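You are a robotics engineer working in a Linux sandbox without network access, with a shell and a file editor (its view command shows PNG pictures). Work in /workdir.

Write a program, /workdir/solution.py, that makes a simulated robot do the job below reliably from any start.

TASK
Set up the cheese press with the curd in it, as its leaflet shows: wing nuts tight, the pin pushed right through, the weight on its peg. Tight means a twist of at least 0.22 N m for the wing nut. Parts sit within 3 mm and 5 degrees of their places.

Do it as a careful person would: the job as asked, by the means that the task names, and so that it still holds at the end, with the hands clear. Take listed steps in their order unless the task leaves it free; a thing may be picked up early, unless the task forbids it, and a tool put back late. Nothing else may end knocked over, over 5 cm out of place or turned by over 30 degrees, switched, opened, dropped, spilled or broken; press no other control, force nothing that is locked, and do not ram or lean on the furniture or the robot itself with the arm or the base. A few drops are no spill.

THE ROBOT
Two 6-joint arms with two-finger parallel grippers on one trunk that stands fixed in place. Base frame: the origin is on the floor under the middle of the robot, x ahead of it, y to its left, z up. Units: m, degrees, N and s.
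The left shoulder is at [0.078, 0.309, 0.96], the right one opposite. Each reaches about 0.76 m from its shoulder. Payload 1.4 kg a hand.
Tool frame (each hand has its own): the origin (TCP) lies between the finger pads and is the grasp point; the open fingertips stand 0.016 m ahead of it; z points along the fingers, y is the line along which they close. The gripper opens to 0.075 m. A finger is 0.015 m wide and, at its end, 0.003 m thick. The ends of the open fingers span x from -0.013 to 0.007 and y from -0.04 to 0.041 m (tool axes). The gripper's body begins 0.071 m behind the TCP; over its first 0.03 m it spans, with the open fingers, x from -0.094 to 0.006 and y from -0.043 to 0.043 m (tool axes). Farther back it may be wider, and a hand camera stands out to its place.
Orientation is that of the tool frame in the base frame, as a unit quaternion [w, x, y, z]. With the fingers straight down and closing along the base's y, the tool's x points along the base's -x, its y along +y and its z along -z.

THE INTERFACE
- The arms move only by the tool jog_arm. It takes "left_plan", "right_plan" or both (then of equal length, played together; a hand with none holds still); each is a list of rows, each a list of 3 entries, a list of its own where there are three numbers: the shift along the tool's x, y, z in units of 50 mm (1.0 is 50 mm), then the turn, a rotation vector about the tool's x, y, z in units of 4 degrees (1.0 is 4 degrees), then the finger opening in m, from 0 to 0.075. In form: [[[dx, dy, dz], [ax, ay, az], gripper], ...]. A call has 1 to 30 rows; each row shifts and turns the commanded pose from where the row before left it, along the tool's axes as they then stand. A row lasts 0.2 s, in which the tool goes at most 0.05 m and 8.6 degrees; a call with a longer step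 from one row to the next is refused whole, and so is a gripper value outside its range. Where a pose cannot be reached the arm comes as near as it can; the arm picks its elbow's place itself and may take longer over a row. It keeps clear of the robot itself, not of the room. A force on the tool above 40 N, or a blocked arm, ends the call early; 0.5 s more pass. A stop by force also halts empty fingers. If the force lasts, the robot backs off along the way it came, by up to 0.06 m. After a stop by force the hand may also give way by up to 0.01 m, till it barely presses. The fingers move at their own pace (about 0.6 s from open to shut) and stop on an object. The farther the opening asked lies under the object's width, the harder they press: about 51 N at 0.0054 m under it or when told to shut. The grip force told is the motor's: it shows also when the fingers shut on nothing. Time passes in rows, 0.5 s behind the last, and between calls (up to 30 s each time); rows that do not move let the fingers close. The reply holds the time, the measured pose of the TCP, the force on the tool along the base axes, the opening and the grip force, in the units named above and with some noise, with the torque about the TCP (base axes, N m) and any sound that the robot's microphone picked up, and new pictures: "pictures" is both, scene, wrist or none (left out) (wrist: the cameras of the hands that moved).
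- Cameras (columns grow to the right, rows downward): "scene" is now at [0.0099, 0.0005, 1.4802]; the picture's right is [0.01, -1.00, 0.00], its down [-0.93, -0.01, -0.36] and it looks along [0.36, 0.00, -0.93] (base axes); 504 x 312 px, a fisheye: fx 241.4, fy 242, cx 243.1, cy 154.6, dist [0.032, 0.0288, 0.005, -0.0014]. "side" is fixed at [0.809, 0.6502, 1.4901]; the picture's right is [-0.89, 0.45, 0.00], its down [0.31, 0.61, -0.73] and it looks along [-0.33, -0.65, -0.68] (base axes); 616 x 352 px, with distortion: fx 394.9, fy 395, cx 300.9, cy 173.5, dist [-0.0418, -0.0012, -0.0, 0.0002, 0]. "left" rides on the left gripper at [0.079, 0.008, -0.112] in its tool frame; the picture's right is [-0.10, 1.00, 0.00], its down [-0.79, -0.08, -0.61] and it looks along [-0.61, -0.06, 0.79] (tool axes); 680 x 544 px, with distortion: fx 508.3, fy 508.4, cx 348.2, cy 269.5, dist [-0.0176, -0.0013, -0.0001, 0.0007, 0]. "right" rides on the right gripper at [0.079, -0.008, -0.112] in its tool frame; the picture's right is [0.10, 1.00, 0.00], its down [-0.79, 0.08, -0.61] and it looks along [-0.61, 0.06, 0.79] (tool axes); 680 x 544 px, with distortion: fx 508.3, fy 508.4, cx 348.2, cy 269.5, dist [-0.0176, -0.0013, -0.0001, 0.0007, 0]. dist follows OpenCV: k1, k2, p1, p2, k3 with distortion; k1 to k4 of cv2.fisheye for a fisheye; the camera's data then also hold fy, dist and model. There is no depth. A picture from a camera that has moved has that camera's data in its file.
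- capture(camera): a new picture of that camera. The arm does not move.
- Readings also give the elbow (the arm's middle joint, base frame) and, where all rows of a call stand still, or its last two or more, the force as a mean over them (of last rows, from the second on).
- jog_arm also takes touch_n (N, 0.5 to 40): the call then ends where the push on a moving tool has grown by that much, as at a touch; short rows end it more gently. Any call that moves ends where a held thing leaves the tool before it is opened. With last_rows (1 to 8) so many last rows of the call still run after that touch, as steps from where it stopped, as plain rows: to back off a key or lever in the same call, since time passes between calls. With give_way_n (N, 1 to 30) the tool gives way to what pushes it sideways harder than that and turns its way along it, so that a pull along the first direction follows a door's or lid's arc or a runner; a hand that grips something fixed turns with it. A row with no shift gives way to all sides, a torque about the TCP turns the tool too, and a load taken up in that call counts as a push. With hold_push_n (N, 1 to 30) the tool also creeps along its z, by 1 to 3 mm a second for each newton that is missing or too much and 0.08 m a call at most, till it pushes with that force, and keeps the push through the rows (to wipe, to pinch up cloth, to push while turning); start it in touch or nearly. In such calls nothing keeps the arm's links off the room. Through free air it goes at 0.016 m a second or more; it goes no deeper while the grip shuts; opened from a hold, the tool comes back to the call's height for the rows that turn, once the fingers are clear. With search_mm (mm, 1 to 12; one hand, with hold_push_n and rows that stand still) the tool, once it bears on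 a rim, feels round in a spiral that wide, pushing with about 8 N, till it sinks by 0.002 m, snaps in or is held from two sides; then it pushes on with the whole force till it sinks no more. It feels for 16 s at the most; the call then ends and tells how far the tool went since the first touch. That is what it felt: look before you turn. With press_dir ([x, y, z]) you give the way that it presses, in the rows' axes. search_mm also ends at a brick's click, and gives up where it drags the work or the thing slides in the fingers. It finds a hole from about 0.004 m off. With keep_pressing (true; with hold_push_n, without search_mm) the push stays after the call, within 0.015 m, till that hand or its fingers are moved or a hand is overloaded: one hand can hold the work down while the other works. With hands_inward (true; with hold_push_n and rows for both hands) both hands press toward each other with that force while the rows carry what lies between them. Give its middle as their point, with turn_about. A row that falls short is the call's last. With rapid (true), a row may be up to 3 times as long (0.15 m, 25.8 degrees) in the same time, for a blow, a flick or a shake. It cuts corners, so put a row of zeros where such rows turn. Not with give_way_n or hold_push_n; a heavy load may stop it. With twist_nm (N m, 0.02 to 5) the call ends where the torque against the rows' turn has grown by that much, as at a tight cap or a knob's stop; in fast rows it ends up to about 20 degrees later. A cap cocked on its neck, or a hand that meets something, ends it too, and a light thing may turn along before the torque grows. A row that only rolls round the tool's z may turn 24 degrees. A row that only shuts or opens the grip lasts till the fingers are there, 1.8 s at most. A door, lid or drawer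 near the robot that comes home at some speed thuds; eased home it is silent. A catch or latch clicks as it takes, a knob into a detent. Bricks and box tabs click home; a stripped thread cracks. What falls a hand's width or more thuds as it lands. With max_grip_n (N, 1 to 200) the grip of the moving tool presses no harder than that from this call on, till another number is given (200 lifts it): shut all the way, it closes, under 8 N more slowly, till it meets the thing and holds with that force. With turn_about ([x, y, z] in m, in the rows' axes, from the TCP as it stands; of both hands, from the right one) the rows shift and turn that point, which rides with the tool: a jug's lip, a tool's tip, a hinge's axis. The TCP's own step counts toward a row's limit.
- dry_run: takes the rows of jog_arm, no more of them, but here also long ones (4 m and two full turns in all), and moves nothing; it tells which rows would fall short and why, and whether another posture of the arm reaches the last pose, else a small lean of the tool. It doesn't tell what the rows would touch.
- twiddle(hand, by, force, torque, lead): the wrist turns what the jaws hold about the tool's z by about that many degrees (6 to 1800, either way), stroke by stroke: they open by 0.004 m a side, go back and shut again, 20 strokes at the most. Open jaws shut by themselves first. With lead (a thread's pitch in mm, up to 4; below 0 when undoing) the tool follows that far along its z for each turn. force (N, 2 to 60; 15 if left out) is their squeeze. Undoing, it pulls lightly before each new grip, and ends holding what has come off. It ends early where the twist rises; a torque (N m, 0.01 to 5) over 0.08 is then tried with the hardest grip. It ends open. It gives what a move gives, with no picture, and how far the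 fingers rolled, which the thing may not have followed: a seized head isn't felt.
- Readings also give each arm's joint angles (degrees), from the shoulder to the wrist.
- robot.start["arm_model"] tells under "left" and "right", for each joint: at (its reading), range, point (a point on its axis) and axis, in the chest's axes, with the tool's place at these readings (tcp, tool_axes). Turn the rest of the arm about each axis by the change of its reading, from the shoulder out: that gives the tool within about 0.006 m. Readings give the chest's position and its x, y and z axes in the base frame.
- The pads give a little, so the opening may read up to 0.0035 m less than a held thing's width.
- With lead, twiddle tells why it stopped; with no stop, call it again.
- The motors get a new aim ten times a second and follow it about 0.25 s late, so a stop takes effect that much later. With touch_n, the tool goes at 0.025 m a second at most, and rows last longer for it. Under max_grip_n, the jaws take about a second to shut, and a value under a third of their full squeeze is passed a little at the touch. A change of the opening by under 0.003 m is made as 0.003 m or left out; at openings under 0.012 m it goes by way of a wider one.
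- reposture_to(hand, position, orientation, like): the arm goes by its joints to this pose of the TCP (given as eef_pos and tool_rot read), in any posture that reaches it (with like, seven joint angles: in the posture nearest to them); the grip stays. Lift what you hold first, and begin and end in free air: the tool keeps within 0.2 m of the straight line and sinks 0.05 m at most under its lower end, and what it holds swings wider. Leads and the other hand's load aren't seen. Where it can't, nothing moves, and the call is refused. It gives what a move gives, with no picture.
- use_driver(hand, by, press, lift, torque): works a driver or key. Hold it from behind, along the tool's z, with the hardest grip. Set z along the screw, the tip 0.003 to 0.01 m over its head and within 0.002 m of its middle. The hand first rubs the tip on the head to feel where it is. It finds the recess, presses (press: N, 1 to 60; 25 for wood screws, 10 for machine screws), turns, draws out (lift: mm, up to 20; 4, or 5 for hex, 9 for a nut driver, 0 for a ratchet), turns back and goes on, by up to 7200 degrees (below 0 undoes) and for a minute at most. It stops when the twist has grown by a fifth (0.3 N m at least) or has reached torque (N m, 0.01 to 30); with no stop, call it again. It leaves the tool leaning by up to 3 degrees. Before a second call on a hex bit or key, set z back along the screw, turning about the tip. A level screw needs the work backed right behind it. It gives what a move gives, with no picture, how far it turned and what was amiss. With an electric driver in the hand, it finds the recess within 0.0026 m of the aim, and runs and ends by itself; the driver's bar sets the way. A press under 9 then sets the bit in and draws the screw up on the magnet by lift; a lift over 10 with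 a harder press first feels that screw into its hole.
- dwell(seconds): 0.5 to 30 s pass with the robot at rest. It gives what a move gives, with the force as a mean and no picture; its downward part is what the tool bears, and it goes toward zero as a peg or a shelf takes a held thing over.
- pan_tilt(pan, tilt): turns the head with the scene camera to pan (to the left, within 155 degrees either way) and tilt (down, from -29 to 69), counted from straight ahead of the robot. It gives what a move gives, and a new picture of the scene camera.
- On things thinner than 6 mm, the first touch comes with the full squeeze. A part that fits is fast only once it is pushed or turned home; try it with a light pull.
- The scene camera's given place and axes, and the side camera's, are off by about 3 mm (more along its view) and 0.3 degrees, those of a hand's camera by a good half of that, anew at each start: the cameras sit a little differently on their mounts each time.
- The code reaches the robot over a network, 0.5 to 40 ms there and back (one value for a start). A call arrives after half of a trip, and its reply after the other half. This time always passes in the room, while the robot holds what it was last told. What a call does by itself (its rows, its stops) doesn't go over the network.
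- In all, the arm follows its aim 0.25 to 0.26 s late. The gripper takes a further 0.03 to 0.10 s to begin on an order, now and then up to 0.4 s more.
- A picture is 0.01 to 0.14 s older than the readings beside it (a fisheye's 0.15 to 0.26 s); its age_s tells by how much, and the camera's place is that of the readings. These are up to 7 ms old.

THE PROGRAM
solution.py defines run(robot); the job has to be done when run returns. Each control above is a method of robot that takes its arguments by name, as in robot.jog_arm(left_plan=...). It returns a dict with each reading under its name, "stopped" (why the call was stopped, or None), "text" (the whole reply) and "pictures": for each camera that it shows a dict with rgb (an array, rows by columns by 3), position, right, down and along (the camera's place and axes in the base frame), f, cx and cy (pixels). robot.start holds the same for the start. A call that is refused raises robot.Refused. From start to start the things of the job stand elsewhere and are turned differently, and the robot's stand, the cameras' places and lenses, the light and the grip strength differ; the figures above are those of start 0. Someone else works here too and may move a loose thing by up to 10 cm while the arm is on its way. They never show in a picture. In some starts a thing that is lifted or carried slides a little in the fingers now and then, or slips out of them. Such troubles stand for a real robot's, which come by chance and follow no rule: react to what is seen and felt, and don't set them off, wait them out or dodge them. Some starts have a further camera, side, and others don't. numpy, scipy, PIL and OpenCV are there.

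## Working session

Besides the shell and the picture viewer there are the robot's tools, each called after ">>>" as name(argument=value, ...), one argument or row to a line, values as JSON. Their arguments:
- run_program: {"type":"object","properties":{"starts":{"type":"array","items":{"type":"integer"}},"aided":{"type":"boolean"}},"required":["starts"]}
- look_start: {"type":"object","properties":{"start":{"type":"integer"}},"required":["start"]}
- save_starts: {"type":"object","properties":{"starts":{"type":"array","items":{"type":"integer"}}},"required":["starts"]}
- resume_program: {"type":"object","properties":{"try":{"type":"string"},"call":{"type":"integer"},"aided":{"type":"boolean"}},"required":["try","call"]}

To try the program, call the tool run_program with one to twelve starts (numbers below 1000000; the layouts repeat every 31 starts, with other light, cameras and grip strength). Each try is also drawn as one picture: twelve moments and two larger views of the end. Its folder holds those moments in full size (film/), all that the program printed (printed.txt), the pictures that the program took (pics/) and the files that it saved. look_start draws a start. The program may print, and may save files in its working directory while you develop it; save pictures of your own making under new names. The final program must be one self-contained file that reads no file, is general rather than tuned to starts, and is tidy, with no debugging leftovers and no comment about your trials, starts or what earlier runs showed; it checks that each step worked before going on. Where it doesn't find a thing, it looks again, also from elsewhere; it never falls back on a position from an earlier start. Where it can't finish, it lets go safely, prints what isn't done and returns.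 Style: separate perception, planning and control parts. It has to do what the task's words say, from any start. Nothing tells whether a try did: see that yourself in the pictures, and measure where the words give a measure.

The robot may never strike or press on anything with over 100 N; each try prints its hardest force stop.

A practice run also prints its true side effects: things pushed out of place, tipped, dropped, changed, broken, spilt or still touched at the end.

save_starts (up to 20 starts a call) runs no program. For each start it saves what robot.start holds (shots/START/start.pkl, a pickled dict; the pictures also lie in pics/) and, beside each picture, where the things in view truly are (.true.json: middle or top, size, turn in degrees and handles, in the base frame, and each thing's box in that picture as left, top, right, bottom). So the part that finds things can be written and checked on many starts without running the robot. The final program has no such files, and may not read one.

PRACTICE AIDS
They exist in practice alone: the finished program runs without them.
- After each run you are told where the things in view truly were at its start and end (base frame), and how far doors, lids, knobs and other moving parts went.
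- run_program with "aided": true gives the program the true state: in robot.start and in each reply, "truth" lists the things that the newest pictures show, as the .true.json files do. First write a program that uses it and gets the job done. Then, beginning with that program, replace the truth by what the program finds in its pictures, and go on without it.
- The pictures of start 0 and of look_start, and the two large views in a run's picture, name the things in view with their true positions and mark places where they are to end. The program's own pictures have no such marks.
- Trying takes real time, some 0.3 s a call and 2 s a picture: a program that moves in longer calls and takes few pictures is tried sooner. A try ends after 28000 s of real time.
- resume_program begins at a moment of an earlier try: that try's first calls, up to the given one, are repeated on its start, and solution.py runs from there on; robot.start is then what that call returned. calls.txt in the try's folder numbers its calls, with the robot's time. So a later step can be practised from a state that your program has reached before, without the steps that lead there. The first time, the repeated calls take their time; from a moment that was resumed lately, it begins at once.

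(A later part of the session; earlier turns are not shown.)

View /workdir/tmp/a.png

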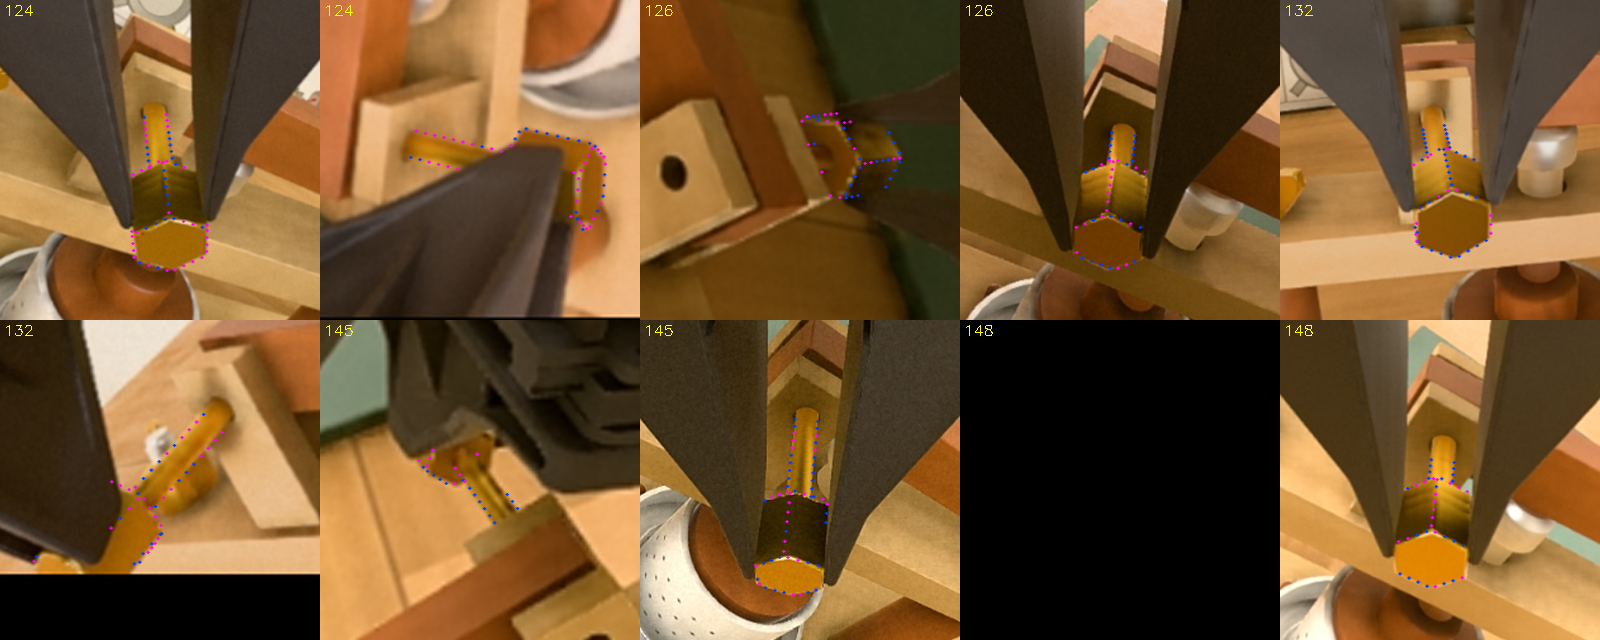

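```bash
cd /workdir; export OMP_NUM_THREADS=1 OPENBLAS_NUM_THREADS=1; python - <<'E'
import sys; sys.path.insert(0,'dev')
from ed import *
sub('80','''    def wriggle_rows(self, arm, push):
        lift = self.docking.errors(self.rig.postures())[0]
        return arm.wriggle_rows(self.docking.tool(lift), self.docking.pose(lift)[:3, 3], -push * self.docking.way())
''','''    def twist_pin(self, arm, push, plans=()):
        """Twists the pin to and fro under a push, while the other arm follows its plan, and looks where it has got to.

        Held by two corners of its head, the pin may roll onto two flats, which narrows the gap of the fingers.
        """
        docking, pin = self.docking, self.docking.thing
        lift = docking.errors(self.rig.postures())[0]
        rows = arm.wriggle_rows(docking.tool(lift), docking.pose(lift)[:3, 3], -push * docking.way())
        self.rig.send({arm: rows, **dict(plans)})
        if abs(pin.local()[1, 0]) > 0.95 and arm.gap < 0.016:
            pin.assume(pin.local() @ turn(Z * 30 * DEG), ROLLED, arm.hand, pin.pivot)
        return self.measure()
''')
sub('80','''            self.rig.send({arm: self.wriggle_rows(arm, sense * PIN_PUSH)})
            lift, aside, _ = self.measure()
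''','''            lift, aside, _ = self.twist_pin(arm, sense * PIN_PUSH)
''')
sub('80','''                self.rig.send({arm: self.wriggle_rows(arm, PIN_PUSH), helper: helper.hum_rows(centres, 0.9)})
                if self.measure()[0] < IN_LEVER:
''','''                if self.twist_pin(arm, PIN_PUSH, {helper: helper.hum_rows(centres, 0.9)})[0] < IN_LEVER:
''')
sub('52','''PINNED = spread_of''','''ROLLED = spread_of([1.6, 0.7, 1.6], [0.6, 1.5, 0.6])
PINNED = spread_of''')
E
grep -n "discover\|wriggle" dev/harness.py | cut -c1-330; sed -n 128,154p src/26_scene.py; sed -n 230,259p src/26_scene.py; ls runs/070_start126 | grep -v "^v[0-9]\|^ck"
```

```text
116:trace(Scene, 'discover', lambda s, r, t, g, v: f'discover {t.kind} {r} views {len(v)} fit {s.fit(t, v):.2f} tint {s.tint(t, v):.2f} local {t.local()[:3, 3] / MM}')
                    for sheet in sheets:
                        sheet.explain(thing)

    def tie(self, views, free, reaches):
        """Fits the arms' errors, and the places of the free things, to many views at once."""
        hands = {view.camera.parent for view in views} & set(HANDS)
        errors = [error for hand in sorted(hands) for error in self.limbs[hand].errors()]
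        errors += [view.postures[view.camera.parent].error if view.camera.parent else view.camera.error
                   for view in views]
        adjust(views, self.things, errors + [thing.error for thing in free], self.things, reaches)

    def follow(self, views, free, seen=None, reaches=(8, 4, 3)):
        """Fits the free things, and the arms as they stood, to pictures from close by."""
        postures = [view.postures[frame.parent] for view in views for frame in (view.camera, *free)
                    if frame.parent in HANDS]
        adjust(views, seen or self.things, [frame.error for frame in dict.fromkeys(postures + free)], self.things,
               reaches)

    def triangulate(self, thing, earlier, views):
        """Fits a held part to the press with an earlier view from another side; what that adds is put down to the arm."""
        error, things = views[-1].postures[thing.parent].error, self.press() + [thing]
        earlier.postures[thing.parent].error = error
        for posture in earlier.postures.values():
            posture.error.spread *= 5
        self.follow([earlier, *views], things, things, (6, 4, 3))
        error.centre, error.spread = error.value, error.spread / 5

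        self.things = before
        thing.assume(guesses[0], *seated)
        return False

    def locate(self, thing, views, radius):
        """Looks for a thing within a radius of where it was, and tells its fit; a board may have been shoved, too."""
        self.things.remove(thing)
        self.follow(views, [])
        for board in self.all("board"):
            if support(matches := matches_of(views, [board], self.things, 3)) < 0.35 and extent(matches) > 30:
                self.catch(board, views)
        cells = self.cells(Search.CELL)
        search = Search(self, self.sheets(views), cells[norm(cells - thing.middle()[:2]) < radius])
        found, fit = search.find(thing.kind, [thing.pose()])
        self.things.append(thing)
        if fit <= 0.4:
            return 0
        thing.assume(found.pose(), found.error.spread / 2)
        fit = max(fit, self.catch(thing, views))
        pose = self.mouth_found(thing, views) if thing.kind == "mould" else thing.pose()
        thing.assume(pose, LEVEL if thing.kind in FLAT else LOCATED)
        return fit

    def mouth_found(self, mould, views):
        """The mould's pose with its mouth at the end that shows an inner rim; its outline is the same both ways."""
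        def evidence(pose):
            matches = matches_of(views, [Thing("mould", pose, LOCATED)], self.besides(mould), 3)
            return (support(matches) - 0.5) * (extent(matches) + 8) + 5 * pose[2, 2]

        return max(mould.pose(), mould.pose() @ turn(X * np.pi, mould.shape.middle), key=evidence)
calls.txt
film
film.png
log.txt
pics
printed.txt
solution.py
```

```bash
cd /workdir; export OMP_NUM_THREADS=1 OPENBLAS_NUM_THREADS=1; python - <<'E'
import sys; sys.path.insert(0,'dev')
from ed import *
sub('26','''        middle, least_tint = thing.middle(), -1 if thing.shape.shiny else 0 if thing.shape.stuff == "red" else -0.3
        if (self.catch(thing, views, self.press()) > 0.4 and norm(thing.middle() - middle) < thing.play()
''','''        middle, fit = thing.middle(), self.catch(thing, views, self.press())
        least_tint = -1 if thing.shape.shiny else {"red": 0, "brass": 0.5 - 2 * fit}.get(thing.shape.stuff, -0.3)
        if (fit > 0.4 and norm(thing.middle() - middle) < thing.play()
''')
E
./build.sh dev/harness.py dev/x_run.py; cat dev/x_lever.py; cat > tmp/t23.py <<'E'
import sys; sys.path[:0]=['/workdir/dev','/workdir/tmp']
from t21 import *
import builtins; print=builtins.print
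for f in sys.argv[1:]:
    sc,post=sc_of(f); t=sc.all('lever')[0]; base,=sc.all('base'); sc.failed_takes=[]
    for seat in seats()[:10]:
        loose=[x for x in sc.all(seat.kind) if not x.parent]
        if loose: loose[0].assume(seat.pose,SEATED,sc.all(seat.host)[0])
    t0=os.times()[0]; take,goal=Mover(sc,post,t).plan(goal_of(seat_of('lever'),sc.all('bridge')[0].pose()))
    print(f[5:18],t.middle()/MM,'peg',carry(t.pose(),np.array([LEVER_PEG,0,31])*MM)/MM,'tilt %.0f'%(angle_between(t.pose()[:3,2],Z)/DEG),take.hand and PINCHES['lever'].index(take.pinch),'cost %.1f'%take.cost,'pitch %.0f'%(angle_between((t.pose()@take.take)[:3,2],-Z)/DEG),'rake',Raking(sc,post,t).better_than(take),'cpu %.0f'%(os.times()[0]-t0))
E
(python tmp/t23.py runs/070_start153/v392.pkl runs/070_start153/v412.pkl runs/062_start29/ck*3reach.pkl > tmp/o1.txt 2>&1 &  python tmp/t23.py  runs/062_start60/ck*3reach.pkl runs/062_start91/ck*3reach.pkl runs/058_start122/ck*13plunger.pkl > tmp/o2.txt 2>&1; wait); cat tmp/o1.txt tmp/o2.txt
```

```text
def run(robot):
    job, label, extra = begin(robot); steps = job.steps()[:3]; Job.TRIES = 2; h, sc = job.hands, job.scene
    while job.done < len(steps) and job.attempt(*steps[job.done]):
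        job.done += 1; checkpoint(f'{job.done}{steps[job.done - 1][0].split()[-1]}')
    def step():
        goal = goal_of(seat_of('lever'), sc.all('base')[0].pose() @ seat_of('bridge').pose)
        for _ in range(5):
            t = job.find('lever', np.zeros(3)); take, g = Mover(sc, h.parked(), t).plan(goal); R = Raking(sc, h.parked(), t)
            if R.better_than(take): h.rake(t, *R.best()); continue
            if g.exact: return say('DIRECT')
            if h.pick(t, take): h.put_down(h.arms[take.hand], g)
    say('END', job.attempt('lever', step), job.mishaps)
070_start153/ [ 724.5 -263.2  757.9] peg [ 727.  -166.3  770.4] tilt 1 17 cost 13.4 pitch 54 rake False cpu 7
070_start153/ [ 715.9 -265.9  772. ] peg [ 718.7 -363.2  780.8] tilt 40 7 cost 29.0 pitch 50 rake False cpu 69
062_start29/c [ 727.6 -278.   763.8] peg [ 742.4 -181.7  772.1] tilt 17 39 cost 27.5 pitch 58 rake True cpu 70
062_start60/c [ 729.3 -278.1  764. ] peg [ 744.4 -181.9  771.9] tilt 19 39 cost 28.7 pitch 57 rake True cpu 67
062_start91/c [ 731.7 -277.8  763.7] peg [ 746.1 -181.5  772. ] tilt 17 39 cost 28.0 pitch 58 rake True cpu 73
058_start122/ [ 733.7 -277.   763.7] peg [ 748.1 -180.6  771.7] tilt 17 39 cost 36.7 pitch 58 rake True cpu 74
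```

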